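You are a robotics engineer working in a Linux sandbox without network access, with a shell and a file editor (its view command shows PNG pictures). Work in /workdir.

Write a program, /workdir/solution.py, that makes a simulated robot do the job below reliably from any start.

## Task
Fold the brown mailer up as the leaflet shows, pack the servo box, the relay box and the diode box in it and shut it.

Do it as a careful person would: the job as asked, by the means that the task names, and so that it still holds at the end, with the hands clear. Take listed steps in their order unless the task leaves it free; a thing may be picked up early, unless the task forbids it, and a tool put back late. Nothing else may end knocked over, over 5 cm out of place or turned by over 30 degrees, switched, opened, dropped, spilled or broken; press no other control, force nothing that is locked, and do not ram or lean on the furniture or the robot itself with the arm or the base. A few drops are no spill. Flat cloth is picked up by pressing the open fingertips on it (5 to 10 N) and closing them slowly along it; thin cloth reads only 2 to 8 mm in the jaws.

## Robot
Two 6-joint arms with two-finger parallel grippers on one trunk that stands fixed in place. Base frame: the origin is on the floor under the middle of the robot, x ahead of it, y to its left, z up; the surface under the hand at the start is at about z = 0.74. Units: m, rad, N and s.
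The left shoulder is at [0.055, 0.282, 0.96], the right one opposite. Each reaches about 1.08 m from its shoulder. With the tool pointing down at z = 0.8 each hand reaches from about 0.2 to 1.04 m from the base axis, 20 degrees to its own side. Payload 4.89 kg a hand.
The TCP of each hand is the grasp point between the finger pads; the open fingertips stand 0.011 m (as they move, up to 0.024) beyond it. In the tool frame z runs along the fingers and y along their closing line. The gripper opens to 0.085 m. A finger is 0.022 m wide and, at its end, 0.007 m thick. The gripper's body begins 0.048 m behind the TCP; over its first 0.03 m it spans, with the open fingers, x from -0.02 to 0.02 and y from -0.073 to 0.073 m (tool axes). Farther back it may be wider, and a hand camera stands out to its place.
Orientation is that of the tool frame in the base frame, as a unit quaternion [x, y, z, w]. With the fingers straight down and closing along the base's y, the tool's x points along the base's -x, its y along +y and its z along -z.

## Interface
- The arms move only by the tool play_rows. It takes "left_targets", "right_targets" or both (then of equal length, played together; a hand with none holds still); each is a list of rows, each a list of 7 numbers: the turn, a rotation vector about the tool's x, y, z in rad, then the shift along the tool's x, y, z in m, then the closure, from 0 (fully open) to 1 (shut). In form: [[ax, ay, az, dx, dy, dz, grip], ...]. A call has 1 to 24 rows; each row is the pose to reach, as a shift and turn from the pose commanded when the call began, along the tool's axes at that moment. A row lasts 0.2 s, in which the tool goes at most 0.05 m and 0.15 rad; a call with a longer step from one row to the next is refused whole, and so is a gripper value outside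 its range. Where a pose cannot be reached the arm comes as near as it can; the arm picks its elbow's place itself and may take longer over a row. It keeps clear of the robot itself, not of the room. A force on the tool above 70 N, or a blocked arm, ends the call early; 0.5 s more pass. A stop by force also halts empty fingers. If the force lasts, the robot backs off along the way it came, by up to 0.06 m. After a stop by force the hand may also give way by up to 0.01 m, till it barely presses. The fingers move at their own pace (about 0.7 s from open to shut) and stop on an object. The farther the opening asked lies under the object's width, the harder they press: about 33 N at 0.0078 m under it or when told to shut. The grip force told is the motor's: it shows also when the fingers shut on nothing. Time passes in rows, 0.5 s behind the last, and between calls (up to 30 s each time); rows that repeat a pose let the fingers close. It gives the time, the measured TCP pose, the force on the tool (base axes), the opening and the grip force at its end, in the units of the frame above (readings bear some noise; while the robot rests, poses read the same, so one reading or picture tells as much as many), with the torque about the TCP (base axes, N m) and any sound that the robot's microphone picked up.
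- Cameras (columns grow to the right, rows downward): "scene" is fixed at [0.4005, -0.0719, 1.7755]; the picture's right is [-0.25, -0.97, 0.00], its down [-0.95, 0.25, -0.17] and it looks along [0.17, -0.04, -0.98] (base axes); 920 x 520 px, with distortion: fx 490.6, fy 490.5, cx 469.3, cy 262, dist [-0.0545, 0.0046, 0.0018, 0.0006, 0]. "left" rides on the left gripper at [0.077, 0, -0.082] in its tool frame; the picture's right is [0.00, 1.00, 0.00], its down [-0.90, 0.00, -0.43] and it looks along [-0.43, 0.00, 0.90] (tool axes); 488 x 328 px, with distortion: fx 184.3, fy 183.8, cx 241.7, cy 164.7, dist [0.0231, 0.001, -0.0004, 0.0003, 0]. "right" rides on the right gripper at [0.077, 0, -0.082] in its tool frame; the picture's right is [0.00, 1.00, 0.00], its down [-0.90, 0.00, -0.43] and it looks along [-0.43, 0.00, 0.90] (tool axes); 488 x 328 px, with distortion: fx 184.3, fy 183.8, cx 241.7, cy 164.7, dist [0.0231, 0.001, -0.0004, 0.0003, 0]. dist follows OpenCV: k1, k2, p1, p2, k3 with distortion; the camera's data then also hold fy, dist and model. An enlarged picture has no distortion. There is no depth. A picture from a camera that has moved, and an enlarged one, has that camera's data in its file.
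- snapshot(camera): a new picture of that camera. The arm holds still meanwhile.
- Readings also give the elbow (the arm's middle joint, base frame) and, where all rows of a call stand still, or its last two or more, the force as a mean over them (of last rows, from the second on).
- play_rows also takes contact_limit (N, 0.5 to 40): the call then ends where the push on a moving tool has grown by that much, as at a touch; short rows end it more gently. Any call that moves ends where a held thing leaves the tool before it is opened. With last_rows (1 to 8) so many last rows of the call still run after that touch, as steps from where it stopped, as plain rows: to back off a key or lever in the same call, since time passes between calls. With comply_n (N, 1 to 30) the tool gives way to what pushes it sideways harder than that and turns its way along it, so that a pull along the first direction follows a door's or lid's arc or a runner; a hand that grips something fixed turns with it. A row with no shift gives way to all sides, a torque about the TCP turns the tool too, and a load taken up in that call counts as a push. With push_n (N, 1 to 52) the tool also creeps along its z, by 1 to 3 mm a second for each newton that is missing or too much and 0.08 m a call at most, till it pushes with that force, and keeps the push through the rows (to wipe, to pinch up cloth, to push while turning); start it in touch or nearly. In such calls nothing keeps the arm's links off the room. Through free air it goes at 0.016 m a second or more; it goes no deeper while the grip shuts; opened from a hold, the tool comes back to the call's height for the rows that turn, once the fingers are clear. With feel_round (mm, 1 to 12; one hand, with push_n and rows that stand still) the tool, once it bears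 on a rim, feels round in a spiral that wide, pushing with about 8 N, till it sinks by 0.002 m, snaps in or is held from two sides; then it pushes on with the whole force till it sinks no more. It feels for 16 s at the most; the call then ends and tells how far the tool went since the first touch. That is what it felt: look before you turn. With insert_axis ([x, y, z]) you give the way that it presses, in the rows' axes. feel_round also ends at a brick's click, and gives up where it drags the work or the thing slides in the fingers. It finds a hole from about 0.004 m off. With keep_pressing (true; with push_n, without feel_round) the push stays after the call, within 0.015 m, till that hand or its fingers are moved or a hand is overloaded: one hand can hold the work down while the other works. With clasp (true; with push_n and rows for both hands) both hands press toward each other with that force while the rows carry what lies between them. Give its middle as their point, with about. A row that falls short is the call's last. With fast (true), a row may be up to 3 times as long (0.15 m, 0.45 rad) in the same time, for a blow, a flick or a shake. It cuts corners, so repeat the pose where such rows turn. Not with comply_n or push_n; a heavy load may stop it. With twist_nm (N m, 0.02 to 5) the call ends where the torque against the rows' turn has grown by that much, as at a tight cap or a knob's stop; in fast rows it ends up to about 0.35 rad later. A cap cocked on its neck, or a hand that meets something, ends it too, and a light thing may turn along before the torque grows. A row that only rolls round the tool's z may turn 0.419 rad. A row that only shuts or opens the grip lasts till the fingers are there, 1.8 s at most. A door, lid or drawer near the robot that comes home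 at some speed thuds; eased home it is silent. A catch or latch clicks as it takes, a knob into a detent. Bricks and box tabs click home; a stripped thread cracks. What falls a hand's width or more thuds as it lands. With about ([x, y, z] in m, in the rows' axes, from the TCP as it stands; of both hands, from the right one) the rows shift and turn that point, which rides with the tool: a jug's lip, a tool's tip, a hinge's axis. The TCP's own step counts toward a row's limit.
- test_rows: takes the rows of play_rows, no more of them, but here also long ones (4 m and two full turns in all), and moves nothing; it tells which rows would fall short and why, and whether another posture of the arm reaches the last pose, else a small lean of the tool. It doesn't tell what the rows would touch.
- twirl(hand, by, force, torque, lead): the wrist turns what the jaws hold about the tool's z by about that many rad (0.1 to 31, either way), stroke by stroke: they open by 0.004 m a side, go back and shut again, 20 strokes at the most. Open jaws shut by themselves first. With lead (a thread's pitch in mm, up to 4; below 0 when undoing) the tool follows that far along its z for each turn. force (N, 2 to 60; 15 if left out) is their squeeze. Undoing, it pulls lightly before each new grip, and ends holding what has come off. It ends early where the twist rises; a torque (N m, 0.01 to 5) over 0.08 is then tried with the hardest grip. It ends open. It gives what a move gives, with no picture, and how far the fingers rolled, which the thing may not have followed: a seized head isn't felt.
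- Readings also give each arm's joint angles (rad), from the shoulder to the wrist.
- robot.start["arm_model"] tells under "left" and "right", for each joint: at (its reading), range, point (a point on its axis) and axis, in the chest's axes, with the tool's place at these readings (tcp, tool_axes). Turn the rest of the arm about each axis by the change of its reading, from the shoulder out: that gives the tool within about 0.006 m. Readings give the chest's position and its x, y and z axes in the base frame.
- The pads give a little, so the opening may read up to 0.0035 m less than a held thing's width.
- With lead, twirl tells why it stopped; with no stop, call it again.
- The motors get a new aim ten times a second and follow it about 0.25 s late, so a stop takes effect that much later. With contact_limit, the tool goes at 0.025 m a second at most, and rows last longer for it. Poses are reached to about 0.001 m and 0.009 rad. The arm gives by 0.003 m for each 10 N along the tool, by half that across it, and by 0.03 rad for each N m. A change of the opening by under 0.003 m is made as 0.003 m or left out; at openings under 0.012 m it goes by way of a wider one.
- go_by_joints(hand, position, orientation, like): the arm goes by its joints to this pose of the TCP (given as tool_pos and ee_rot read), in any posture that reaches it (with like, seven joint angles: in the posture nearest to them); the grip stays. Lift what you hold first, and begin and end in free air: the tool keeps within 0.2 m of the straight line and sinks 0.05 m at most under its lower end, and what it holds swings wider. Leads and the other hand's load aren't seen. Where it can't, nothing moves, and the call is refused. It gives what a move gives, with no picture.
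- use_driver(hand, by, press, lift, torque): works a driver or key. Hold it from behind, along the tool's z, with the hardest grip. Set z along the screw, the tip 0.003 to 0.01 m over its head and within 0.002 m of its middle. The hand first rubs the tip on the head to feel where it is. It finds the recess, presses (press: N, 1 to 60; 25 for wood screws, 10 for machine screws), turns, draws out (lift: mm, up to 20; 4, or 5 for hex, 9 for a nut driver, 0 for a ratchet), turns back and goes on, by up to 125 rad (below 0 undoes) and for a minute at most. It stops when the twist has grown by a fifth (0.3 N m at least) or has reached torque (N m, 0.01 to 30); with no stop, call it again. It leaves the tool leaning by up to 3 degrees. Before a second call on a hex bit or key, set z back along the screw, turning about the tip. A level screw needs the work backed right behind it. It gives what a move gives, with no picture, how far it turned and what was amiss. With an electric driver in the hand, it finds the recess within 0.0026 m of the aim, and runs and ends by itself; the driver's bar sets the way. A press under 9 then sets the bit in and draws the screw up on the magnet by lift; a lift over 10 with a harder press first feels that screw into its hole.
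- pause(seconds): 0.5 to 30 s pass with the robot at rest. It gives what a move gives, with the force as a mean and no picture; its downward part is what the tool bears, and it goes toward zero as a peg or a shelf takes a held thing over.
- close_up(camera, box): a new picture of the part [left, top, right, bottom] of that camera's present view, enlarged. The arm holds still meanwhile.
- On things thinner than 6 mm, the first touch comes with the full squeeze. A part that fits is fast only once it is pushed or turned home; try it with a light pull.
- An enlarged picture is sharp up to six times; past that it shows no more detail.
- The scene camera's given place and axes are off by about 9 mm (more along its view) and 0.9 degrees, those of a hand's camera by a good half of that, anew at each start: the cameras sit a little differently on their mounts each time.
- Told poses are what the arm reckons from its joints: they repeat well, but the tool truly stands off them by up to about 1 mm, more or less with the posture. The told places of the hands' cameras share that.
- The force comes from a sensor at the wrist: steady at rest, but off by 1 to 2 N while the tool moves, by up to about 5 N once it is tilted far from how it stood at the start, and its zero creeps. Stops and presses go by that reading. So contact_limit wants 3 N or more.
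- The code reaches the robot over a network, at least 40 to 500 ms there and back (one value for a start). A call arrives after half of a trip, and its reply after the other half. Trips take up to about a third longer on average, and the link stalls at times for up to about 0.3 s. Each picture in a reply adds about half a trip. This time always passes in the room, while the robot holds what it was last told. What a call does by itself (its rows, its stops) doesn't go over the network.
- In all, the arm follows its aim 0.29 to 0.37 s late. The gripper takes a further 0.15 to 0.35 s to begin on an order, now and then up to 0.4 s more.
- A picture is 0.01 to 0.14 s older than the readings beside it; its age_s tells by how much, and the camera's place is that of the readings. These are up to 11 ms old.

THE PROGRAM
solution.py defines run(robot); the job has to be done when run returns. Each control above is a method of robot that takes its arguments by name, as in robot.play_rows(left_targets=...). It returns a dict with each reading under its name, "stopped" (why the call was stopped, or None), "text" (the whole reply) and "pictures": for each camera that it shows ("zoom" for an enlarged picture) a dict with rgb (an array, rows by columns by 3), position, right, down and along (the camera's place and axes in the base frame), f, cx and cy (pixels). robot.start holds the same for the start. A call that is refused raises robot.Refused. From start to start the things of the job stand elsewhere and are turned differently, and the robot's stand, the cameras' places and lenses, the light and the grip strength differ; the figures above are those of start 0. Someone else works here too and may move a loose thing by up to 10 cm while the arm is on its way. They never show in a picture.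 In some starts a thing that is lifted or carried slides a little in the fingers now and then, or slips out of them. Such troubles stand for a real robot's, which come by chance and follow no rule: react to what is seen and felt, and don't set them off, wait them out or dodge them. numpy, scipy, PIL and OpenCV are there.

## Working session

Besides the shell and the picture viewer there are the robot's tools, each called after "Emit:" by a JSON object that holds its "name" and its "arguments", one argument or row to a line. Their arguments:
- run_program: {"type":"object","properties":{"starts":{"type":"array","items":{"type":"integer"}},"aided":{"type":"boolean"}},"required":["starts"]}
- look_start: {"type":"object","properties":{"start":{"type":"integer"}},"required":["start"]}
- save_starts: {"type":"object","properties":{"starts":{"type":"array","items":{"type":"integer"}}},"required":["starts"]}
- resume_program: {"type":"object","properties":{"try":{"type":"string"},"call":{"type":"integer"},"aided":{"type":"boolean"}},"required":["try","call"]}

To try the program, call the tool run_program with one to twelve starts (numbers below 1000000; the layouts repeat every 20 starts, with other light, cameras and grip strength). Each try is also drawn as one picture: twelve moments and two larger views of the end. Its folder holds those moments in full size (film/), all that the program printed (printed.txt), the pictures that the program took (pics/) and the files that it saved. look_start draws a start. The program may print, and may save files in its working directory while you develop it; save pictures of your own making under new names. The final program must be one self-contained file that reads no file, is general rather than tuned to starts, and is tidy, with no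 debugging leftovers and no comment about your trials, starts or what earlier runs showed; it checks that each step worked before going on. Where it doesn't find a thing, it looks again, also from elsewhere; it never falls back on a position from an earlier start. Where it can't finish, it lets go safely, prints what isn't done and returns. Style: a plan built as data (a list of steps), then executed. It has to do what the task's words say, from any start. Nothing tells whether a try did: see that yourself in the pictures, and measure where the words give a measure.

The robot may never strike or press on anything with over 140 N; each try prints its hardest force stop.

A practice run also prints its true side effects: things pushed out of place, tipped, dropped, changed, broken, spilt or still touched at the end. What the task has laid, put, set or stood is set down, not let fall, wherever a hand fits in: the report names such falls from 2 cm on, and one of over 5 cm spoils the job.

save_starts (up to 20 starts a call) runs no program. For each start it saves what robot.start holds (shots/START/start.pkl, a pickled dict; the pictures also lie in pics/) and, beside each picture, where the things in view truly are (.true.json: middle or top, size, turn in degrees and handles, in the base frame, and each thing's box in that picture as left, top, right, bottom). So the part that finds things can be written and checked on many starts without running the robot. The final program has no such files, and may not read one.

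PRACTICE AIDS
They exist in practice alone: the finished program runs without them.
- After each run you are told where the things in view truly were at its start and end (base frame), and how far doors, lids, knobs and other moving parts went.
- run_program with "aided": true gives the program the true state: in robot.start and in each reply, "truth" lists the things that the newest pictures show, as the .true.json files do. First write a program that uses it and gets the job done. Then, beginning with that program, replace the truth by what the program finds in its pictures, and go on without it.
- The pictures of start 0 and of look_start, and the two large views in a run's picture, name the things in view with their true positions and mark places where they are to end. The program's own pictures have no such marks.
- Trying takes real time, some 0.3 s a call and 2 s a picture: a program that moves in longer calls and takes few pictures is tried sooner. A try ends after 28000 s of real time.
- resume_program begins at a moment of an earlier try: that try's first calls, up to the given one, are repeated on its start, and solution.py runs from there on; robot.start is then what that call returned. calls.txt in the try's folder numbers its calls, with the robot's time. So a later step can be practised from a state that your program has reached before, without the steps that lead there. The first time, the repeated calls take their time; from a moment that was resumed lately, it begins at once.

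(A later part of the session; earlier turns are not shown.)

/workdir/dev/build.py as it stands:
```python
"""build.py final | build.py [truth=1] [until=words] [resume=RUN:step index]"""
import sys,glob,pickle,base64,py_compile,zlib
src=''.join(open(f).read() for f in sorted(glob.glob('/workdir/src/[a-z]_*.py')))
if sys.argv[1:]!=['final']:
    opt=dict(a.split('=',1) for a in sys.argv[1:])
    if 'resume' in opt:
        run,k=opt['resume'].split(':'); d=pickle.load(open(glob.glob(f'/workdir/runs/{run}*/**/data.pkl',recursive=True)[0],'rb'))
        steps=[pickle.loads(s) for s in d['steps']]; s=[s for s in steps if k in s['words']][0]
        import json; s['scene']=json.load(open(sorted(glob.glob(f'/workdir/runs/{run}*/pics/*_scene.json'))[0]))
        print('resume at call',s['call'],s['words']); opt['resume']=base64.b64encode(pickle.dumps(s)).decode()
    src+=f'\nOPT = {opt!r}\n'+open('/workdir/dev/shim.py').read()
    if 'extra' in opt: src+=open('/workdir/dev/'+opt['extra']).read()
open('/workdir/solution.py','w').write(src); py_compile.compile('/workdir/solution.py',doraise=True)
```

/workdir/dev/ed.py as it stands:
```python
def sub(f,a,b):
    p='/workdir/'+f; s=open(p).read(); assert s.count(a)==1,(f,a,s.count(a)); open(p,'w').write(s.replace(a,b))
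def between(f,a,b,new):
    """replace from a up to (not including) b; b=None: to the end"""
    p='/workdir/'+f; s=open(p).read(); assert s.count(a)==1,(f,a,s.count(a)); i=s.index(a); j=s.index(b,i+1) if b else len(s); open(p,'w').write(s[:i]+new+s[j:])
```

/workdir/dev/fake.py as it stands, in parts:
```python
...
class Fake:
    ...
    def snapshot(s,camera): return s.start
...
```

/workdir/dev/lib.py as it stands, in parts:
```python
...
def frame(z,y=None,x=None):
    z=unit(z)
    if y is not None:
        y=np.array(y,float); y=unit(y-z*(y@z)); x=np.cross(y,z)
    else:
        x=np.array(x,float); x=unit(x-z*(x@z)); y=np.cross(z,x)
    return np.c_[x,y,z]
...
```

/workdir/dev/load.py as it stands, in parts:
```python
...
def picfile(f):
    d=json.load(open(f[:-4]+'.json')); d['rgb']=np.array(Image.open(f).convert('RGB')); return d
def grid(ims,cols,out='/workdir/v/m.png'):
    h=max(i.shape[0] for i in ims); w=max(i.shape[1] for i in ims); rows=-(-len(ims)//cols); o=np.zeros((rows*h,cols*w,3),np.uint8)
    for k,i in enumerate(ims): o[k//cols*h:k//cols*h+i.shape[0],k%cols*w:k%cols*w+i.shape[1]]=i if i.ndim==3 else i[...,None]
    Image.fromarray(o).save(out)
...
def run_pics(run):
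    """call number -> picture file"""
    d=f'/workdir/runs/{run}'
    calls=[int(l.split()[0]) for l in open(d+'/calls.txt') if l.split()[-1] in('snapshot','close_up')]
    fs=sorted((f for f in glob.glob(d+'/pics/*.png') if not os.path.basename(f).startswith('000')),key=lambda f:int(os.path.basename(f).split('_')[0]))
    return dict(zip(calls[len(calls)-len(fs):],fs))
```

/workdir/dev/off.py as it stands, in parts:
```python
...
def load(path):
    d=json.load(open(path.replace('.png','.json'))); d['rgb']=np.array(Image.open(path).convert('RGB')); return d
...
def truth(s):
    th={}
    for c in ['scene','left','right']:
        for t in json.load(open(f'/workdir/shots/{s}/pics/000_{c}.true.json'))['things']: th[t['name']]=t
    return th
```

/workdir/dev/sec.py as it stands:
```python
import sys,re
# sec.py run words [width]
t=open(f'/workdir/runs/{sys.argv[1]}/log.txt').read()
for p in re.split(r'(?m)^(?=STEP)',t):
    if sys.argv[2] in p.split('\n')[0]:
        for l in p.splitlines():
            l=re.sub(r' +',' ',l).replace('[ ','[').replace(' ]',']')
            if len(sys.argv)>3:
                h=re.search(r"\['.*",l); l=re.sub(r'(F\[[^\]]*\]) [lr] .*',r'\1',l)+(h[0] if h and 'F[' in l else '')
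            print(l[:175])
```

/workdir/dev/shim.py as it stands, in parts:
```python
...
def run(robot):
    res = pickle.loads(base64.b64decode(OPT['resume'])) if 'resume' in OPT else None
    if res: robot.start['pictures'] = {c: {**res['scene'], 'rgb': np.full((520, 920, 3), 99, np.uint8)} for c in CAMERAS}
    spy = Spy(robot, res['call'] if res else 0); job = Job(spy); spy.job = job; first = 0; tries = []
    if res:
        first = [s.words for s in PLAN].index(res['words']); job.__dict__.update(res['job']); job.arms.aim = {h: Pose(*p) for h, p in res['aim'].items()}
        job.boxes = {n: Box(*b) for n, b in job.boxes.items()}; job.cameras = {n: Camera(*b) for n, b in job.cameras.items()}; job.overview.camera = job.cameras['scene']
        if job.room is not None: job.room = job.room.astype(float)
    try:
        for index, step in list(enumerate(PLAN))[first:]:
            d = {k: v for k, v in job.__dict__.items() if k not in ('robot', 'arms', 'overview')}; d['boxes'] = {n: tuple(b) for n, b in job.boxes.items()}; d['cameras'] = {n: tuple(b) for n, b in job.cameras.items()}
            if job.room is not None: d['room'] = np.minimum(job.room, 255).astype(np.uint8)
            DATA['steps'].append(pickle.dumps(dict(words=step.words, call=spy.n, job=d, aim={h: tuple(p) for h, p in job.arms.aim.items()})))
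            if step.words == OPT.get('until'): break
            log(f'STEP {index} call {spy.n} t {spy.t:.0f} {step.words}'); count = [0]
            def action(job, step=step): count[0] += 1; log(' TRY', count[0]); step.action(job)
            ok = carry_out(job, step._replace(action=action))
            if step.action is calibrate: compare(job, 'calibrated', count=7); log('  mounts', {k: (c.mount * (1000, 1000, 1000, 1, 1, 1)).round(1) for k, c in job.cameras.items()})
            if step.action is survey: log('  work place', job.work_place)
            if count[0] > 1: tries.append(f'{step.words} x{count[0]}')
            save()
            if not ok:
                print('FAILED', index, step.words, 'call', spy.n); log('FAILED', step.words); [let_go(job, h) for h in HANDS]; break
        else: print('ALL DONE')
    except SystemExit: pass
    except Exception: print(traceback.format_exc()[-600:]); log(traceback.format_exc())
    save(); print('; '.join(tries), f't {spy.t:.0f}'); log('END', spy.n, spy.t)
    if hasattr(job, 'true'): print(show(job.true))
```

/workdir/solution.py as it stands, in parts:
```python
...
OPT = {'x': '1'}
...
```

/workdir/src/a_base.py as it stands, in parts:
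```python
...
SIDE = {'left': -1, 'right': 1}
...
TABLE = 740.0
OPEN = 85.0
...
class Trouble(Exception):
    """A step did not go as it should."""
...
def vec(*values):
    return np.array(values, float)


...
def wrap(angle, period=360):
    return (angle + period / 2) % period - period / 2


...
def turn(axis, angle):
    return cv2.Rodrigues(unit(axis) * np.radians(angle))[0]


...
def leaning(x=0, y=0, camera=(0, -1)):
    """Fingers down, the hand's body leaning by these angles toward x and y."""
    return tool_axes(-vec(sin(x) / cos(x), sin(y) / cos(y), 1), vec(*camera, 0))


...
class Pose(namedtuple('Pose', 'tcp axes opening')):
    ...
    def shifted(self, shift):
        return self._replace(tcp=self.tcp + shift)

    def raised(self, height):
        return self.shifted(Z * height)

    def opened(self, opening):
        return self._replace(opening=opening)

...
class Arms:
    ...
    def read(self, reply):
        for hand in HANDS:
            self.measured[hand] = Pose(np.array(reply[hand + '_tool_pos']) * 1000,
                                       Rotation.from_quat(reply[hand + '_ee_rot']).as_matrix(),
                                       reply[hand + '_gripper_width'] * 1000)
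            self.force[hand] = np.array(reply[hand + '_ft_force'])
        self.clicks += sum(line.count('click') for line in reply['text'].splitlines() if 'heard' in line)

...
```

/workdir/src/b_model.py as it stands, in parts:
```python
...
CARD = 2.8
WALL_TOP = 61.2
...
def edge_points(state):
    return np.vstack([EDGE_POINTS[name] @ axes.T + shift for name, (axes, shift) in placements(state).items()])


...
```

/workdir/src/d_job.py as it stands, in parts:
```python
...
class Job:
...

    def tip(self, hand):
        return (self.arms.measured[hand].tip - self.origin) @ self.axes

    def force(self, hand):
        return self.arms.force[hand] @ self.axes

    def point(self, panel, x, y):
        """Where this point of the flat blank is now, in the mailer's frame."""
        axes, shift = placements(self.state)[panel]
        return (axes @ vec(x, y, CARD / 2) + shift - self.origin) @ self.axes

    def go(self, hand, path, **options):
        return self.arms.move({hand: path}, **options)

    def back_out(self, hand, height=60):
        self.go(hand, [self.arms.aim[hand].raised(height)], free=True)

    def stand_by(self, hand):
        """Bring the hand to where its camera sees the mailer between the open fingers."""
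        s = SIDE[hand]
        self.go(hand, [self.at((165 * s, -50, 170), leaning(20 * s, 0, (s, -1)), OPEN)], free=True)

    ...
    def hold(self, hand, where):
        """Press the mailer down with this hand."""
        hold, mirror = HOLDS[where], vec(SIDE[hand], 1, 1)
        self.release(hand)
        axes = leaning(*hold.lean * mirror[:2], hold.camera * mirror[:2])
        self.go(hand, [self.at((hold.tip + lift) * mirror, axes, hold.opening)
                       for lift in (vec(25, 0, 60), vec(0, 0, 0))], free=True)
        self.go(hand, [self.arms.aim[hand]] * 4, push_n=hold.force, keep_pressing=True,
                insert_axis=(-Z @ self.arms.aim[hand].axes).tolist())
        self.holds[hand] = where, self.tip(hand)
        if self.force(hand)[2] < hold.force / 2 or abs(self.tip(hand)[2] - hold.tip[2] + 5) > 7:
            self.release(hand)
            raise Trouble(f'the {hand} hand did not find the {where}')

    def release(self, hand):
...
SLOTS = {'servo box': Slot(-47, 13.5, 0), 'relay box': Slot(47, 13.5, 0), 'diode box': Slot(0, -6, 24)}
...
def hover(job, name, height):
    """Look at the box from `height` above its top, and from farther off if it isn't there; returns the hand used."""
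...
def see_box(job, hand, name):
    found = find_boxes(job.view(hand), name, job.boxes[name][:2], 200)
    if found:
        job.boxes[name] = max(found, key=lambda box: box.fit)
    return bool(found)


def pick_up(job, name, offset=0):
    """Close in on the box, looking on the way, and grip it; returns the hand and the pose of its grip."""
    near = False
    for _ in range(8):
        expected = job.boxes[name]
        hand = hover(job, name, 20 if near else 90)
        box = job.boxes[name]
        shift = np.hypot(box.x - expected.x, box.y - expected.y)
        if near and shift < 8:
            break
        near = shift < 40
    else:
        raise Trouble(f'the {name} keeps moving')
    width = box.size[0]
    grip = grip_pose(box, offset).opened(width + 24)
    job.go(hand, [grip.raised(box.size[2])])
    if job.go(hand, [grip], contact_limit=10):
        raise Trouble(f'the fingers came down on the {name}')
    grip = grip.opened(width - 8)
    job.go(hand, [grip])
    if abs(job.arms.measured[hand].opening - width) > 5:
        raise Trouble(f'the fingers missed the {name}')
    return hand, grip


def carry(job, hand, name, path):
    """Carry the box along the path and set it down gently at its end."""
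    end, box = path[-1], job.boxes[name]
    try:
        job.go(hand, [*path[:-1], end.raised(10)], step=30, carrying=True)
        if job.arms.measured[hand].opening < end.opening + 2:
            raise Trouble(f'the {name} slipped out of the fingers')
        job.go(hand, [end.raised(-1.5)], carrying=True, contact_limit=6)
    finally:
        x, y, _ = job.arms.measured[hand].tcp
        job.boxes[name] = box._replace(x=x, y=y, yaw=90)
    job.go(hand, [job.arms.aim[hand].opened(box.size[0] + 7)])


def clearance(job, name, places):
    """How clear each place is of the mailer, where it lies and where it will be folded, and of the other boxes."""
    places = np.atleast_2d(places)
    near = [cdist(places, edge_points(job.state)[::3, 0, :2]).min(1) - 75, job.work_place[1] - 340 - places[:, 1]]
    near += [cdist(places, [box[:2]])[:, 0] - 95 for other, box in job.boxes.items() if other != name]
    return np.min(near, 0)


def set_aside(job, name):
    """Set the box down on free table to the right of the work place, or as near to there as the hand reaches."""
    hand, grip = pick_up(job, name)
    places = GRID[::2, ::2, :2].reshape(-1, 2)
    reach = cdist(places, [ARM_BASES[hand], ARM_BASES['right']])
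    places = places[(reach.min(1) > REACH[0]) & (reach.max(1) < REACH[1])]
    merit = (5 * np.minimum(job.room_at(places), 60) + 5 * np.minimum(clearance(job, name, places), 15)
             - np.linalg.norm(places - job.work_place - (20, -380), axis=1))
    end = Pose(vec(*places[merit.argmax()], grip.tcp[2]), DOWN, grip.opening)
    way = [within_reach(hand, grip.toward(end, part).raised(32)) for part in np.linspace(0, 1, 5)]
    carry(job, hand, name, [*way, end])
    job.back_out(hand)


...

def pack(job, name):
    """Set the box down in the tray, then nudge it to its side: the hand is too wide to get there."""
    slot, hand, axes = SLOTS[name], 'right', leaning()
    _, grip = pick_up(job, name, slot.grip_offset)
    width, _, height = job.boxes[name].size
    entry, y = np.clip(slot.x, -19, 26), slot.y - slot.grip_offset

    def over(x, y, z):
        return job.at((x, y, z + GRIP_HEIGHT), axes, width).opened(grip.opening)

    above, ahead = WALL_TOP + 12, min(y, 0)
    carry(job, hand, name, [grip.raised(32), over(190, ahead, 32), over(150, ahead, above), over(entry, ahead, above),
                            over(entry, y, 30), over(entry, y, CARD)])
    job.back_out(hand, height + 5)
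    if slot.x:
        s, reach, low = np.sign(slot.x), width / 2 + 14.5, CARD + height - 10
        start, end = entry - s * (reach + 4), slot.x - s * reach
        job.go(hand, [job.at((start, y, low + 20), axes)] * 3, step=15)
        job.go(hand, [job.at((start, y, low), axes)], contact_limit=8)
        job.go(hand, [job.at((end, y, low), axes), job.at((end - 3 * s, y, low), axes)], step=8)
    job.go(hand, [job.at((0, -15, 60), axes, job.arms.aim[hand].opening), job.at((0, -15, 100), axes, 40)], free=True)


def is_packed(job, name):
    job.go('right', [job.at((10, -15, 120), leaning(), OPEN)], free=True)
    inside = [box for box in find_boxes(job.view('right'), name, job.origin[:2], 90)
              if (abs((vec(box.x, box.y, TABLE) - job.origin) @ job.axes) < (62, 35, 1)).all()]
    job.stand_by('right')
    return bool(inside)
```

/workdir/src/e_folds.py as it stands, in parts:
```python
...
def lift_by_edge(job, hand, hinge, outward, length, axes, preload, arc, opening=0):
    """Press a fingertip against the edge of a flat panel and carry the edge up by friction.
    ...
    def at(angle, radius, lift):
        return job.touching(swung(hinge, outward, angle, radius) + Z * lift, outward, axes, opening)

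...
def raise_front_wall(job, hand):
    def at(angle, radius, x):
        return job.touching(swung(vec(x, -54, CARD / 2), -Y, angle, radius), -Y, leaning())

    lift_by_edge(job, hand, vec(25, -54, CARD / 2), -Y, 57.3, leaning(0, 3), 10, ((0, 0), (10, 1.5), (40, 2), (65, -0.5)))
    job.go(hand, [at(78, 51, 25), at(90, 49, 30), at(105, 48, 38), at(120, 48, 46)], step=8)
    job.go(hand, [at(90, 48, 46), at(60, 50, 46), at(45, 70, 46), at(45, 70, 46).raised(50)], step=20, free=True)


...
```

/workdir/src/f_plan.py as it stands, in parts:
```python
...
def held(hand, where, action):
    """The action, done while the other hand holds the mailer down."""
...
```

```bash
cd /workdir && cat > dev/t10.py <<'EOF'
exec(open('/workdir/dev/load.py').read()); exec(open('/workdir/dev/data.py').read())
for run in sys.argv[1:]:
    d=pickle.load(open(f'/workdir/runs/{run}/data.pkl','rb'))
    L=[L for L in d['looks'] if L['tag']=='look' and L['truth']][-2]; st=L['truth'][0]; out=[]
    for n,t in L['boxes'].items():
        p=((vec(*t['centre'])*1000-(st['x'],st['y'],0))@turn(Z,st['yaw']))[:2]-SLOTS[n][:2]; out.append(f"{n[:5]} {p.round(0)} {wrap(t['yaw']-st['yaw'],180):.0f}")
    print(run,*out, (vec(L['seen']['x']-st['x'],L['seen']['y']-st['y'],0)@turn(Z,st['yaw']))[:2])
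EOF
python3 dev/t10.py 063_start35 063_start48 063_start49 063_start51 063_start53 063_start54 063_start56 063_start58 047_start22 047_start26
python3 - <<'EOF'
exec(open('/workdir/dev/load.py').read()); exec(open('/workdir/dev/data.py').read())
ims=[]
for run in ('063_start51','047_start26'):
    d=pickle.load(open(f'/workdir/runs/{run}/data.pkl','rb')); P=run_pics(run); steps=[pickle.loads(s) for s in d['steps']]
    n=[s for s in steps if 'right wing' in s['words']][0]; call=max(c for c in P if c<=n['call']); ims.append(picfile(P[call])['rgb'])
grid(ims,2)
EOF
```

```text
063_start35 servo [5. 2.] 0 relay [-2.  4.] 2 diode [0. 2.] -0 [1.75 0.34]
063_start48 servo [3. 2.] -1 relay [-3.  1.] -3 diode [-1.  2.] -1 [1.37 0.26]
063_start49 servo [2. 1.] 1 relay [-5.  1.] -1 diode [-1. -0.] 1 [-0.11  0.41]
063_start51 servo [4. 2.] 1 relay [-4.  1.] -2 diode [-1. -0.] -1 [ 1.04 -0.12]
063_start53 servo [2. 1.] 1 relay [-5.  2.] -0 diode [-0. -0.] -0 [-0.6  -1.29]
063_start54 servo [ 3. -0.] -1 relay [-4. -1.] -1 diode [-0.  1.] -1 [0.74 0.64]
063_start56 servo [4. 4.] -0 relay [-5.  1.] -0 diode [-0.  1.] -0 [ 0.85 -0.09]
063_start58 servo [ 4. -1.] 1 relay [-4. -2.] -1 diode [-0. -2.] -0 [ 1.23 -1.06]
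047_start22 servo [ 0. -3.] -2 relay [-5.  0.] -2 diode [-1.  3.] 0 [ 0.26 -0.57]
047_start26 servo [4. 2.] 1 relay [-4.  1.] -1 diode [0. 3.] -0 [0.88 0.01]
```

View /workdir/v/m.png

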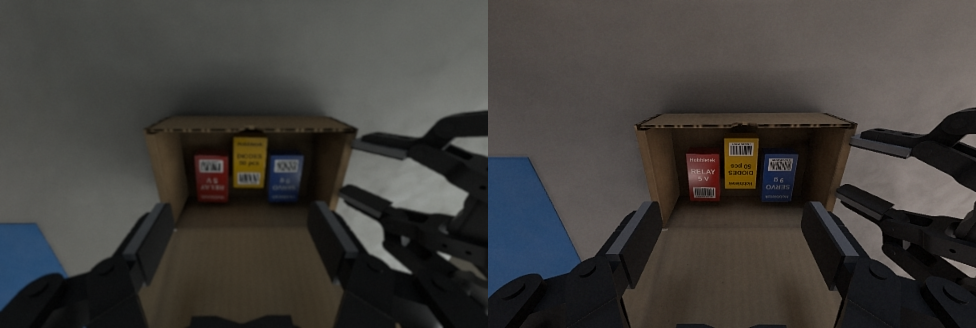

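```bash
cd /workdir && cp -r src src_bak_1330 && python3 - <<'EOF'
exec(open('dev/ed.py').read())
f='src/d_job.py'
sub(f,'''    def tip(self, hand):
        return (self.arms.measured[hand].tip - self.origin) @ self.axes
''','''    def local(self, point):
        """A base-frame point in the mailer's frame."""
        return (point - self.origin) @ self.axes

    def tip(self, hand):
        return self.local(self.arms.measured[hand].tip)

    def box_top(self, name):
        box = self.boxes[name]
        return self.local(vec(box.x, box.y, TABLE + box.size[2]))
''')
sub(f,'''        return (axes @ vec(x, y, CARD / 2) + shift - self.origin) @ self.axes
''','''        return self.local(axes @ vec(x, y, CARD / 2) + shift)
''')
sub(f,'''        """Press the mailer down with this hand."""
''','''        """Press the mailer down with this hand, which stands by if it finds no card there."""
''')
sub(f,'''            raise Trouble(f'the {hand} hand did not find the {where}')
''','''            self.stand_by(hand)
''')
sub(f,'''    if abs(job.arms.measured[hand].opening - width) > 5:
''','''    if abs(job.arms.measured[hand].opening - width) > 5 or np.linalg.norm(job.force(hand)) > 20:
''')
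between(f,'def carry(job','def clearance(','''def note_under_hand(job, hand, name):
    x, y, _ = job.arms.measured[hand].tcp
    job.boxes[name] = job.boxes[name]._replace(x=x, y=y, yaw=90)


def carry(job, hand, name, path):
    """Carry the box along the path and set it down gently at its end."""
    end = path[-1]
    try:
        job.go(hand, [*path[:-1], end.raised(10)], step=30, carrying=True)
        if job.arms.measured[hand].opening < end.opening + 2:
            raise Trouble(f'the {name} slipped out of the fingers')
        job.go(hand, [end.raised(-1.5)], carrying=True, contact_limit=6)
    finally:
        note_under_hand(job, hand, name)
    job.go(hand, [job.arms.aim[hand].opened(job.boxes[name].size[0] + 7)])


def slide(job, hand, name, goal):
    """Press the shut fingers on the box and draw it to `goal` in the mailer's frame; a box on its end tips over."""
    top, axes = job.box_top(name), leaning(camera=(SIDE[hand], 0))
    job.go(hand, [job.at(top + Z * 90, axes)] * 3 + [job.at(top + Z * 30, axes)], free=True)
    if not job.go(hand, [job.at(top - Z * 6, axes)], contact_limit=4):
        raise Trouble(f'the fingers missed the {name}')
    job.go(hand, [job.at((*goal, job.tip(hand)[2]), axes)], step=8, push_n=8)
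    note_under_hand(job, hand, name)
    job.back_out(hand, 90)


''')
between(f,'def clearance(','def set_aside(','''def gap_to_mailer(job, places):
    return cdist(np.atleast_2d(places), edge_points(job.state)[::3, 0, :2]).min(1)


def clearance(job, name, places):
    """How clear each place is of the mailer, where it lies and where it will be folded, and of the other boxes."""
    places = np.atleast_2d(places)
    near = [gap_to_mailer(job, places) - 75, job.work_place[1] - 340 - places[:, 1]]
    near += [cdist(places, [box[:2]])[:, 0] - 95 for other, box in job.boxes.items() if other != name]
    return np.min(near, 0)


''')
sub(f,'''def pack(job, name):
    """Set the box down in the tray, then nudge it to its side: the hand is too wide to get there."""
    slot, hand, axes = SLOTS[name], 'right', leaning()
''','''def put_in(job, hand, name):
    """Set the box down in the tray, then nudge it to its side: the hand is too wide to get there."""
    slot, axes = SLOTS[name], leaning()
''')
sub(f,'''        job.go(hand, [job.at((end, y, low), axes), job.at((end - 3 * s, y, low), axes)], step=8)
''','''        job.go(hand, [job.at((end, y, low), axes), job.at((end - 3 * s, y, low), axes)], step=8)
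''')
between(f,'def is_packed(',None,'''def pack(job, name):
    """Bring the box to its slot; one that has slipped may already lie in the tray, or too near it to be gripped."""
    hand = hover(job, name, 90)
    if (abs(job.box_top(name)[:2]) < (85, 55)).all():
        slide(job, hand, name, SLOTS[name][:2])
        return
    if gap_to_mailer(job, job.boxes[name][:2]) < 75 or job.boxes[name].size[2] > WALL_TOP:
        slide(job, hand, name, (230, -20))
    put_in(job, hand, name)


def is_packed(job, name):
    job.go('right', [job.at((10, -15, 120), leaning(), OPEN)], free=True)
    seen = see_box(job, 'right', name)
    job.stand_by('right')
    return seen and bool((abs(job.box_top(name)[:2] - SLOTS[name][:2]) < (10, 16)).all())
''')
sub('src/e_folds.py','''    lift_by_edge(job, hand, vec(25, -54, CARD / 2), -Y, 57.3, leaning(0, 3), 10, ((0, 0), (10, 1.5), (40, 2), (65, -0.5)))
''','''    lift_by_edge(job, hand, vec(25, -54, CARD / 2), -Y, 57.3, leaning(0, 3), 10,
                 ((0, 0), (10, 1.5), (40, 2), (65, -0.5)))
''')
sub('dev/shim.py',"""job.arms.aim = {h: Pose(*p) for h, p in res['aim'].items()}
""","""job.arms.aim = job.arms.aim if 'at' in OPT else {h: Pose(*p) for h, p in res['aim'].items()}
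        if 'at' in OPT: spy.n = int(OPT['at']); job.arms.aim['left'] = job.arms.aim['left'].opened(44)
""")
EOF
cat > dev/x4.py <<'EOF'

_pack = pack
def pack(job, name, first=[1]):
    if first: first.clear(); job.boxes[name] = job.boxes[name]._replace(x=440, y=-62, yaw=90)
    return _pack(job, name)
PLAN = [s._replace(action=held('right', 'side wall', partial(pack, name='diode box'))) if s.words == 'pack the diode box' else s for s in PLAN]
EOF
python3 dev/build.py x=1 "resume=063_start59:pack the diode" at=337 extra=x4.py "until=fold the right wing in"
```

```text
resume at call 316 pack the diode box
```

Emit:
{"name": "resume_program", "arguments": {
  "try": "063_start59",
  "call": 337,
  "aided": true
}}

```text
start 59: the program ran to its end; ended at 626 s after 58 calls; force stops 0; side effects: mailer left side is still touched; mailer left roll is still touched; picture: runs/064_start59/film.png
truly, at the start (base frame, m): brown mailer middle [0.603, -0.008, 0.741], turned -56.0 degrees; servo box middle [0.465, 0.24, 0.75], turned -37.0 degrees; brown mailer inside top [0.606, -0.005, 0.743], turned -56.0 degrees; relay box middle [0.533, -0.202, 0.75], turned -83.0 degrees; diode box middle [0.838, -0.121, 0.75], turned 112.0 degrees; brown mailer right inner wall middle [0.705, -0.157, 0.741], turned to 0.0 degrees (shut 90.0, open 0.0); brown mailer right front ear middle [0.597, -0.143, 0.741], turned to -0.0 degrees (shut 90.0, open 0.0); brown mailer right wall top middle [0.687, -0.131, 0.741], turned to 0.0 degrees (shut 90.0, open 0.0); brown mailer right outer wall middle [0.669, -0.104, 0.741], turned to -0.0 degrees (shut 90.0, open 0.0); brown mailer left inner wall middle [0.5, 0.142, 0.741], turned to 0.0 degrees (shut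 90.0, open 0.0); brown mailer left wall top middle [0.518, 0.116, 0.741], turned to 0.0 degrees (shut 90.0, open 0.0); brown mailer left outer wall middle [0.536, 0.089, 0.741], turned to -0.0 degrees (shut 90.0, open 0.0); brown mailer left back ear middle [0.608, 0.128, 0.741], turned to 0.0 degrees (shut 90.0, open 0.0); brown mailer left front ear middle [0.474, 0.036, 0.741], turned to -0.0 degrees (shut 90.0, open 0.0); brown mailer right back ear middle [0.731, -0.051, 0.741], turned to 0.0 degrees (shut 90.0, open 0.0); brown mailer left lid wing middle [0.683, 0.167, 0.741], turned to 0.0 degrees (shut 90.0, open 0.0)
truly, at the end (base frame, m): brown mailer middle [0.463, -0.007, 0.741], turned -89.0 degrees; servo box middle [0.478, 0.037, 0.753], turned -88.0 degrees; brown mailer inside top [0.467, -0.007, 0.743], turned -89.0 degrees; relay box middle [0.476, -0.049, 0.754], turned -89.0 degrees; diode box middle [0.455, -0.008, 0.753], turned 91.0 degrees; brown mailer left wall top middle [0.461, 0.077, 0.8], turned to 81.0 degrees (shut 90.0, open 0.0); brown mailer left outer wall middle [0.461, 0.081, 0.771], turned to 90.4 degrees (shut 90.0, open 0.0); brown mailer left inner wall middle [0.461, 0.074, 0.772], turned to 98.2 degrees (shut 90.0, open 0.0); brown mailer left lid wing middle [0.534, 0.093, 0.849], turned to 0.5 degrees (shut 90.0, open 0.0); brown mailer front wall middle [0.409, -0.009, 0.77], turned to 90.1 degrees (shut 90.0, open 0.0); brown mailer back wall middle [0.517, -0.006, 0.771], turned to 89.9 degrees (shut 90.0, open 0.0); brown mailer lid middle [0.536, -0.006, 0.848], turned to -21.7 degrees (shut 90.0, open 0.0); brown mailer right wall top middle [0.465, -0.092, 0.8], turned to 82.2 degrees (shut 90.0, open 0.0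); brown mailer right lid wing middle [0.539, -0.104, 0.849], turned to 0.1 degrees (shut 90.0, open 0.0); brown mailer right front ear middle [0.435, -0.093, 0.769], turned to 89.5 degrees (shut 90.0, open 0.0); brown mailer right outer wall middle [0.465, -0.096, 0.771], turned to 89.6 degrees (shut 90.0, open 0.0)
truly, parts that move: brown mailer right inner wall turns from 90 (shut) to 0 (open) degrees: 0 at the start, 0 to 101.3 on the way, 97 at the end; brown mailer right front ear turns from 90 (shut) to 0 (open) degrees: -0 at the start, -74.7 to 166.8 on the way, 89.5 at the end; brown mailer right wall top turns from 90 (shut) to 0 (open) degrees: 0 at the start, -1.2 to 98.1 on the way, 82.2 at the end; brown mailer right outer wall turns from 90 (shut) to 0 (open) degrees: -0 at the start, -0.3 to 90.5 on the way, 89.6 at the end; brown mailer left inner wall turns from 90 (shut) to 0 (open) degrees: 0 at the start, 0 to 109.2 on the way, 98.2 at the end; brown mailer left wall top turns from 90 (shut) to 0 (open) degrees: 0 at the start, -1.1 to 98 on the way, 81 at the end; brown mailer left outer wall turns from 90 (shut) to 0 (open) degrees: -0 at the start, -1.4 to 90.4 on the way, 90.4 at the end; brown mailer left back ear turns from 90 (shut) to 0 (open) degrees: 0 at the start, -58.8 to 158.4 on the way, 90 at the end
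Trouble in "pack the diode box": the fingers came down on the diode box
pack the diode box x2 t 626
(461.1,-6.7,-89.1) FW=90 BW=90 LID=-22 LFE=90 LBE=90 LOW=90 LWT=81 LIW=98 RFE=90 RBE=83 ROW=90 RWT=82
```

```bash
cd /workdir && python3 dev/sec.py 064_start59 "pack the diode" | cut -c1-170 | head -70
```

```text
STEP 24 call 337 t 548 pack the diode box
 TRY 1
 338 549 l* [-91.3 -18.6 104.7] w44.0 F[-0.7 1.3 0.4] r [166.8 -47.1 169.5] w85.1 F[-1.8 -0.2 -1.3] 
 STOP 338 stopped in row 2 (left hand): the held thing left the tool; 
 339 550 l* [-91.6 -17.2 115.5] w44.0 F[0.1 1.3 0.2] r [166.8 -47.1 169.5] w85.1 F[-1.6 -0.4 -1.1] 
 340 551 l* [-91.9 -18.7 65.3] w44.0 F[-0.5 1.4 0.3] r [166.7 -47.3 169.6] w85.1 F[-1.3 -0.1 -1.2] 
 341 552 l* [-91.2 -17.8 56.6] w45.5 F[-1.8 -2. 26.4] r [166.8 -47.5 169.7] w85.1 F[-1.3 -0.3 -1.4] 
 342 553 r* [164.7 -50.3 170.] w85.1 F[-1.1 -0. -1.2] l [-91.6 -17.7 56.3] w45.5 F[-1.4 -1.1 30.1] 
 LOOK 345 look (463.9,-3.2,-87.1) FW=90 BW=90 LID=-22 LFE=90 LBE=90 LOW=90 LWT=81 LIW=98 RFE?=90 RBE?=83 ROW=89 RWT=80 | err -1.9,-0.3,0.3 LFE-4 LBE-5
 346 557 r* [57.1 -24.8 130.4] w85.1 F[0. 0.4 -1.5] l [-93.4 -18.7 56.2] w45.5 F[-1.9 -1.2 29.3] 
 BOX 347 diode box True [458.9 -133.9 86.] (36, 62, 21) 0.78 err [-3.1 -1.9 -6.] tilt 0
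 348 561 r* [130.1 -9.8 51.1] w0.0 F[-0.1 0.6 -0.9] l [-93.4 -18.6 55.9] w45.5 F[-1.7 -1. 29.8] 
 349 563 r* [130. -10.9 21.] w0.0 F[-0. 1.2 -0.6] l [-93.4 -18.6 55.9] w45.5 F[-1.6 -0.9 28.8] 
 STOP 349 stopped in row 1 (right hand): the force on the tool changed
 350 566 r* [229.8 -19.9 3.1] w0.0 F[0.1 0.7 -1.] l [-93.5 -18.6 55.8] w45.5 F[-1.9 -0.8 29.1] 
 351 568 r* [230.1 -19.9 93.] w0.0 F[-0.6 0.8 -1.7] l [-93.4 -18.5 55.6] w45.5 F[-1.8 0. 27.9] 
 352 571 r* [230.1 -19.3 130.7] w84.7 F[0. 0.7 -1.5] l [-93.5 -18.6 55.6] w45.5 F[-1.9 -0.7 28.4] 
 BOX 353 diode box True [461.9 -142.8 93.5] (36, 62, 21) 0.96 err [-1.1 0.2 1.5] tilt 0
 354 572 r* [137.7 -8.3 131.7] w84.7 F[0.1 0.8 -1.4] l [-93.5 -18.6 55.6] w45.5 F[-1.4 -0.3 28.5] 
 BOX 355 diode box True [461.7 -143. 92.5] (36, 62, 21) 0.96 err [-1.3 0. 0.5] tilt 0
 356 573 r* [140.1 -9. 60.4] w84.7 F[-0.1 0.8 -1.1] l [-93.5 -18.6 55.5] w45.5 F[-2.1 -1.1 30.6] 
 BOX 357 diode box True [461.9 -142.9 92.] (36, 62, 21) 0.98 err [-1.1 0.1 0.] tilt 0
 358 575 r* [138.4 -32. 32.8] w59.9 F[-0.1 0.8 -1.1] l [-94. -19.7 54.4] w45.9 F[-3.8 -3.3 29.7] 
 359 577 r* [137.8 -31.6 20.2] w59.9 F[1. 1.5 0.3] l [-94. -19.7 54.2] w45.9 F[-4.1 -3.2 28.9] 
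 STOP 359 stopped in row 1 (right hand): the force on the tool changed
 360 578 r* [139.6 -32.2 21.8] w69.6 F[4. 0.6 -0.9] l [-94.2 -19.6 54.1] w45.9 F[-4.6 -3.2 29.2] 
 361 579 r* [138.1 -32.1 129.7] w69.9 F[0. 0.7 -1.9] l [-94.2 -19.6 54.] w45.9 F[-5.2 -3.1 28.4] 
 362 581 r* [9.9 -14.8 119.7] w84.7 F[0.1 1. -0.9] l [-94.2 -19.5 53.9] w45.1 F[-6.7 -3.3 30.6] 
 BOX 363 diode box True [462.2 -143.4 94.] (36, 62, 21) 0.90 err [-0.8 -0.4 2.] tilt 0
 364 583 r* [165.1 -49.3 170.1] w84.7 F[-1.4 0.5 -2.1] l [-94.2 -19.5 53.8] w45.1 F[-7. -3.6 30.5] 
 TRY 2
 365 584 l* [-91.7 -19.4 102.2] w43.3 F[-0.8 0.9 0.2] r [165.2 -48.8 169.8] w85.1 F[-1.4 -0.4 -1.8] 
 STOP 365 stopped in row 2 (left hand): the held thing left the tool; 
 366 585 l* [-92.8 -19.5 116.3] w43.3 F[-0.6 0.6 0.4] r [165.1 -48.8 169.5] w84.7 F[-1.7 -0.2 -1.6] 
 367 586 l* [-91.9 -17.7 65.] w43.3 F[-0.5 1.1 0.8] r [165. -49. 169.6] w84.7 F[-1.6 -0.1 -1.2] 
 368 588 l* [-91.3 -17.6 56.2] w44.4 F[-2. -3.4 26.3] r [165.2 -49.2 169.7] w84.7 F[-1.5 -0. -1.2] 
 369 589 r* [165.5 -49.7 170.1] w84.7 F[-1.5 -0.2 -1.6] l [-91. -17.5 56.1] w44.4 F[-1.9 -3.4 30.3] 
 LOOK 372 look (461.1,-6.7,-89.1) FW=90 BW=90 LID=-22 LFE=90 LBE=90 LOW=90 LWT=81 LIW=98 RFE?=90 RBE?=83 ROW=90 RWT=82 | err -1.4,-0.2,0.5 LFE-4 LBE-5
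 373 592 r* [136.8 -0.5 130.8] w85.1 F[0.2 0.4 -2.] l [-93.8 -18. 56.] w44.8 F[-2.1 -4.3 30.5] 
 BOX 374 diode box True [461.4 -143.3 92.5] (36, 62, 21) 0.96 err [-1.6 -0.3 0.5] tilt 0
 375 596 r* [135.8 -1.8 50.8] w0.0 F[-0.1 0.5 -0.8] l [-93.8 -17.9 55.8] w44.8 F[-2. -3.5 29.6] 
 376 598 r* [136.4 -1.7 20.9] w0.0 F[-0.4 1. 0.] l [-93.8 -17.9 55.7] w44.4 F[-1.7 -3.3 28.9] 
 STOP 376 stopped in row 1 (right hand): the force on the tool changed
 377 601 r* [229.3 -19.9 8.4] w0.0 F[0. 0.9 -1.2] l [-93.8 -18. 55.4] w44.8 F[-2.6 -1.8 29.5] 
 378 602 r* [229.2 -20.1 98.3] w0.0 F[0.3 0.5 -1.7] l [-94. -18.1 55.2] w44.8 F[-2.9 -1.6 29.6] 
 379 606 r* [230.1 -19.3 130.6] w85.1 F[0. 0.8 -1.7] l [-94. -18. 55.2] w44.8 F[-2.7 -2.1 29.3] 
 BOX 380 diode box True [461.4 -160.2 94.] (36, 62, 21) 0.96 err [-0.6 0.8 2.] tilt 0
 381 607 r* [152. -2.5 130.3] w85.1 F[0.1 0.5 -1.2] l [-94. -18. 55.2] w44.8 F[-2.3 -1.6 29.5] 
 BOX 382 diode box True [461.1 -160. 92.] (36, 62, 21) 0.94 err [-0.9 1. 0.] tilt 0
 383 608 r* [153.6 -1.2 61.7] w85.1 F[-0.6 0.5 -0.9] l [-94.1 -18. 55.1] w44.8 F[-2.8 -2.3 30.] 
 BOX 384 diode box True [461. -160.4 92.5] (36, 62, 21) 0.97 err [-1. 0.6 0.5] tilt 0
 385 610 r* [153.9 -26.5 32.7] w59.9 F[-0.1 0.6 -1.] l [-94.1 -18. 55.1] w44.8 F[-2.6 -1.6 28.9] 
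 386 611 r* [154. -27.4 11.8] w59.9 F[-0.4 0.2 -0.8] l [-94. -17.9 55.1] w44.8 F[-2.8 -1.8 29.2] 
 387 613 r* [154.2 -26.9 8.1] w34.4 F[-0.2 1.5 1.6] l [-94. -17.8 55.] w44.8 F[-2.6 -1.3 28.6] 
 388 617 r* [-0.4 -30.7 20.8] w34.4 F[0.2 0.8 -1.2] l [-94.1 -17.8 54.9] w44.8 F[-2.6 -1.7 28.6] 
 389 618 r* [0.1 -31.2 11.] w34.4 F[0.9 -0.1 3.2] l [-94.4 -17.7 54.8] w44.8 F[-3.2 -1.4 28.5] 
 390 620 r* [0.3 -30.9 12.2] w43.3 F[-0.1 0.2 -1.] l [-94.4 -17.8 54.7] w44.8 F[-2. -2.1 30.] 
 391 621 r* [0.3 -31.3 36.8] w43.3 F[0. 0.5 -1.7] l [-94.4 -17.8 54.7] w44.8 F[-2.4 -1.2 28.7] 
 392 622 r* [-0.1 -14. 99.6] w40.3 F[-0.2 0.4 -1.3] l [-94.5 -17.8 54.7] w44.8 F[-2.3 -1.8 29.5] 
 393 624 r* [9.9 -15.6 119.6] w84.7 F[-0.3 0.4 -1.2] l [-94.6 -17.8 54.6] w44.8 F[-3. -1.2 29.2] 
 BOX 394 diode box True [460.7 -6.2 92.5] (36, 62, 21) 0.92 err [5.7 1.8 1.5] tilt 0
 395 626 r* [164.9 -49.7 170.9] w84.7 F[-1.6 -0.3 -1.3] l [-94.8 -17.8 54.5] w44.8 F[-4.4 -1. 28.4] 
END 395 626.0
```

```bash
cd /workdir && python3 - <<'EOF'
exec(open('dev/ed.py').read())
sub('src/d_job.py','''    job.go(hand, [job.at((*goal, job.tip(hand)[2]), axes)], step=8, push_n=8)
''','''    job.go(hand, [job.arms.aim[hand]] * 5 + [job.at((*goal, job.tip(hand)[2]), axes)], step=6, push_n=10)
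''')
EOF
python3 dev/build.py x=1 "resume=063_start59:pack the diode" at=337 extra=x4.py "until=fold the right wing in"
```

```text
resume at call 316 pack the diode box
```

Emit:
{"name": "resume_program", "arguments": {
  "try": "063_start59",
  "call": 337,
  "aided": true
}}

```text
start 59: the program ran to its end; ended at 593 s after 31 calls; force stops 0; side effects: mailer left side is still touched; mailer left roll is still touched; picture: runs/065_start59/film.png
truly, at the start (base frame, m): brown mailer middle [0.603, -0.008, 0.741], turned -56.0 degrees; servo box middle [0.465, 0.24, 0.75], turned -37.0 degrees; brown mailer inside top [0.606, -0.005, 0.743], turned -56.0 degrees; relay box middle [0.533, -0.202, 0.75], turned -83.0 degrees; diode box middle [0.838, -0.121, 0.75], turned 112.0 degrees; brown mailer right inner wall middle [0.705, -0.157, 0.741], turned to 0.0 degrees (shut 90.0, open 0.0); brown mailer right front ear middle [0.597, -0.143, 0.741], turned to -0.0 degrees (shut 90.0, open 0.0); brown mailer right wall top middle [0.687, -0.131, 0.741], turned to 0.0 degrees (shut 90.0, open 0.0); brown mailer right outer wall middle [0.669, -0.104, 0.741], turned to -0.0 degrees (shut 90.0, open 0.0); brown mailer left inner wall middle [0.5, 0.142, 0.741], turned to 0.0 degrees (shut 90.0, open 0.0); brown mailer left wall top middle [0.518, 0.116, 0.741], turned to 0.0 degrees (shut 90.0, open 0.0); brown mailer left outer wall middle [0.536, 0.089, 0.741], turned to -0.0 degrees (shut 90.0, open 0.0); brown mailer left back ear middle [0.608, 0.128, 0.741], turned to 0.0 degrees (shut 90.0, open 0.0); brown mailer left front ear middle [0.474, 0.036, 0.741], turned to -0.0 degrees (shut 90.0, open 0.0); brown mailer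 right back ear middle [0.731, -0.051, 0.741], turned to 0.0 degrees (shut 90.0, open 0.0); brown mailer left lid wing middle [0.683, 0.167, 0.741], turned to 0.0 degrees (shut 90.0, open 0.0)
truly, at the end (base frame, m): brown mailer middle [0.464, -0.004, 0.741], turned -87.0 degrees; servo box middle [0.478, 0.041, 0.753], turned -86.0 degrees; brown mailer inside top [0.468, -0.004, 0.743], turned -87.0 degrees; relay box middle [0.479, -0.045, 0.754], turned -87.0 degrees; diode box middle [0.459, -0.004, 0.753], turned 93.0 degrees; brown mailer left wall top middle [0.46, 0.08, 0.8], turned to 80.9 degrees (shut 90.0, open 0.0); brown mailer left outer wall middle [0.459, 0.084, 0.771], turned to 90.4 degrees (shut 90.0, open 0.0); brown mailer left inner wall middle [0.46, 0.077, 0.772], turned to 98.3 degrees (shut 90.0, open 0.0); brown mailer left lid wing middle [0.532, 0.098, 0.849], turned to 0.5 degrees (shut 90.0, open 0.0); brown mailer front wall middle [0.411, -0.007, 0.77], turned to 90.1 degrees (shut 90.0, open 0.0); brown mailer back wall middle [0.518, -0.001, 0.771], turned to 89.9 degrees (shut 90.0, open 0.0); brown mailer lid middle [0.538, 0.0, 0.848], turned to -21.8 degrees (shut 90.0, open 0.0); brown mailer right wall top middle [0.469, -0.089, 0.8], turned to 79.9 degrees (shut 90.0, open 0.0); brown mailer right lid wing middle [0.544, -0.098, 0.849], turned to 0.1 degrees (shut 90.0, open 0.0); brown mailer right front ear middle [0.439, -0.091, 0.769], turned to 89.5 degrees (shut 90.0, open 0.0); brown mailer right outer wall middle [0.469, -0.092, 0.771], turned to 89.6 degrees (shut 90.0, open 0.0)
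truly, parts that move: brown mailer right inner wall turns from 90 (shut) to 0 (open) degrees: 0 at the start, 0 to 99.3 on the way, 99.3 at the end; brown mailer right front ear turns from 90 (shut) to 0 (open) degrees: -0 at the start, -0 to 89.5 on the way, 89.5 at the end; brown mailer right wall top turns from 90 (shut) to 0 (open) degrees: 0 at the start, 0 to 79.9 on the way, 79.9 at the end; brown mailer right outer wall turns from 90 (shut) to 0 (open) degrees: -0 at the start, -0 to 89.6 on the way, 89.6 at the end; brown mailer left inner wall turns from 90 (shut) to 0 (open) degrees: 0 at the start, 0 to 98.4 on the way, 98.3 at the end; brown mailer left wall top turns from 90 (shut) to 0 (open) degrees: 0 at the start, 0 to 80.9 on the way, 80.9 at the end; brown mailer left outer wall turns from 90 (shut) to 0 (open) degrees: -0 at the start, -0 to 90.4 on the way, 90.4 at the end; brown mailer left back ear turns from 90 (shut) to 0 (open) degrees: 0 at the start, 0 to 0 on the way, 0 at the end
 t 593
(463.6,-3.2,-87.0) FW=90 BW=90 LID=-22 LFE=90 LBE=90 LOW=90 LWT=81 LIW=98 RFE=90 RBE=83 ROW=90 RWT=80
```

```bash
cd /workdir && python3 dev/sec.py 065_start59 "pack the diode" | cut -c1-140 | sed -n 9,40p
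```

```text
 LOOK 345 look (463.6,-3.2,-87.0) FW=90 BW=90 LID=-22 LFE?=90 LBE?=90 LOW=90 LWT=81 LIW=98 RFE=90 RBE?=83 ROW=90 RWT=80 | err -1.6,-0.3,0.2
 346 557 r* [57.1 -24.4 130.5] w85.1 F[0.5 0.6 -1.3] l [-92.2 -18.8 56.9] w45.5 F[-1.5 -0.8 29.7] 
 BOX 347 diode box True [459.5 -134. 87.] (36, 62, 21) 0.78 err [-2.5 -2. -5.] tilt 0
 348 561 r* [130.2 -10.3 50.9] w0.0 F[0.4 0.9 -1.4] l [-92.2 -18.8 56.8] w45.5 F[-1.4 -0.7 30.1] 
 349 563 r* [129.8 -10. 20.7] w0.0 F[0.1 0.9 -0.5] l [-92.2 -18.7 56.8] w45.5 F[-1.2 -0.4 29.1] 
 STOP 349 stopped in row 1 (right hand): the force on the tool changed
 350 568 r* [229.8 -19.9 1.1] w0.0 F[-0.3 0.7 -1.] l [-92.3 -18.8 56.4] w45.5 F[-2. -0.3 28.9] 
 351 569 r* [229.9 -20. 90.6] w0.0 F[0.4 1. -1.7] l [-92.3 -18.8 56.4] w45.5 F[-1.5 0.4 27.7] 
 352 572 r* [230.3 -20.1 130.9] w84.7 F[0.2 0.4 -1.1] l [-92.3 -18.5 56.3] w45.5 F[-2.3 -1.1 30.5] 
 BOX 353 diode box True [462.2 -156.2 93.5] (36, 62, 21) 0.97 err [-0.8 0.8 1.5] tilt 0
 354 574 r* [152.6 -7.8 130.4] w84.7 F[0.7 0.9 -1.6] l [-92.4 -18.5 56.2] w45.5 F[-1.3 -0.8 29.8] 
 BOX 355 diode box True [461.8 -156.3 92.] (36, 62, 21) 0.96 err [-1.2 0.7 0.] tilt 0
 356 575 r* [151.2 -9.5 61.2] w84.7 F[-0.1 0.6 -1.2] l [-92.4 -18.5 56.2] w45.5 F[-1.9 -0.9 30.3] 
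 BOX 357 diode box True [461.7 -156.7 92.] (36, 62, 21) 0.98 err [-1.3 0.3 0.] tilt 0
 358 576 r* [153.3 -32.7 32.7] w59.9 F[-0.1 0.9 -1.4] l [-92.4 -18.5 56.2] w45.5 F[-1.8 -0.7 29.4] 
 359 578 r* [153.1 -33.5 11.7] w59.9 F[0. 0.6 -0.9] l [-92.4 -18.4 56.2] w45.5 F[-1.9 -0.8 29.8] 
 360 580 r* [153.2 -33.1 7.9] w34.8 F[-0.4 1.3 1.2] l [-92.3 -18.4 56.2] w45.5 F[-1.8 -0.6 29.9] 
 361 584 r* [-0.1 -29.9 20.8] w34.8 F[-0.1 0.3 -1.3] l [-92.4 -18.4 56.1] w45.5 F[-2.3 -0.7 29.6] 
 362 585 r* [0.3 -29.3 10.6] w34.8 F[0.6 0.5 3.3] l [-92.4 -18.4 56.] w45.5 F[-2.5 -0.5 29.3] 
 363 586 r* [0.6 -29. 11.8] w43.3 F[-0.2 0.7 -1.] l [-92.5 -18.4 56.] w45.5 F[-2.3 -0.6 29.2] 
 364 587 r* [0.7 -29.5 36.4] w43.3 F[-0. 0.9 -1.3] l [-92.5 -18.4 56.] w45.5 F[-2.5 -0.3 28.6] 
 365 589 r* [0.2 -14.4 100.1] w40.3 F[0.1 0.6 -1.5] l [-92.5 -18.4 56.] w45.5 F[-1.8 0. 29.] 
 366 591 r* [9. -14.9 119.4] w85.1 F[-0.4 0.6 -1.8] l [-92.5 -18.4 56.] w45.5 F[-2.2 -0.2 28.9] 
 BOX 367 diode box True [464.1 -3.4 94.5] (36, 62, 21) 0.92 err [5.1 0.6 1.5] tilt 0
 368 593 r* [165.3 -51.1 170.3] w85.1 F[-1.8 0. -1.3] l [-92.5 -18.4 55.9] w45.5 F[-3.3 -0.1 28.6] 
END 368 592.7
```

```bash
cd /workdir && cat > dev/x5.py <<'EOF'

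def where(job, name):
    job.robot.snapshot(camera='right'); t = job.robot.truth[name]
    return f"box {job.local(vec(*t['centre']) * 1000)} yaw {wrap(t['yaw'] - job.state['yaw'], 180):.0f} tilt {t['tilt']} tip {job.tip('right')} F {job.force('right')}"
def slide(job, hand, name, goal):
    for opening, depth in ((0, 2), (30, 2), (30, 5)):
        job.robot.snapshot(camera='right'); t = job.robot.truth[name]
        top, axes = job.local(vec(*t['centre']) * 1000) + Z * 10.5, leaning(camera=(SIDE[hand], 0))
        job.go(hand, [job.at(top + Z * 40, axes, opening)] * 3 + [job.at(top + Z * 6, axes, opening)], free=True)
        job.go(hand, [job.at(top - Z * depth, axes, opening)], step=3); print(opening, depth, where(job, name))
        for i in range(3):
            job.go(hand, [job.arms.aim[hand].shifted(job.axes @ X * 10)], step=5); print('  ', where(job, name))
        job.back_out(hand, 60)
    raise SystemExit
exec(open('/dev/null').read())
EOF
sed -i '$d' dev/x5.py; cat dev/x4.py >> dev/x5.py
python3 dev/build.py x=1 "resume=063_start59:pack the diode" at=337 extra=x5.py "until=fold the right wing in"
```

```text
resume at call 316 pack the diode box
```

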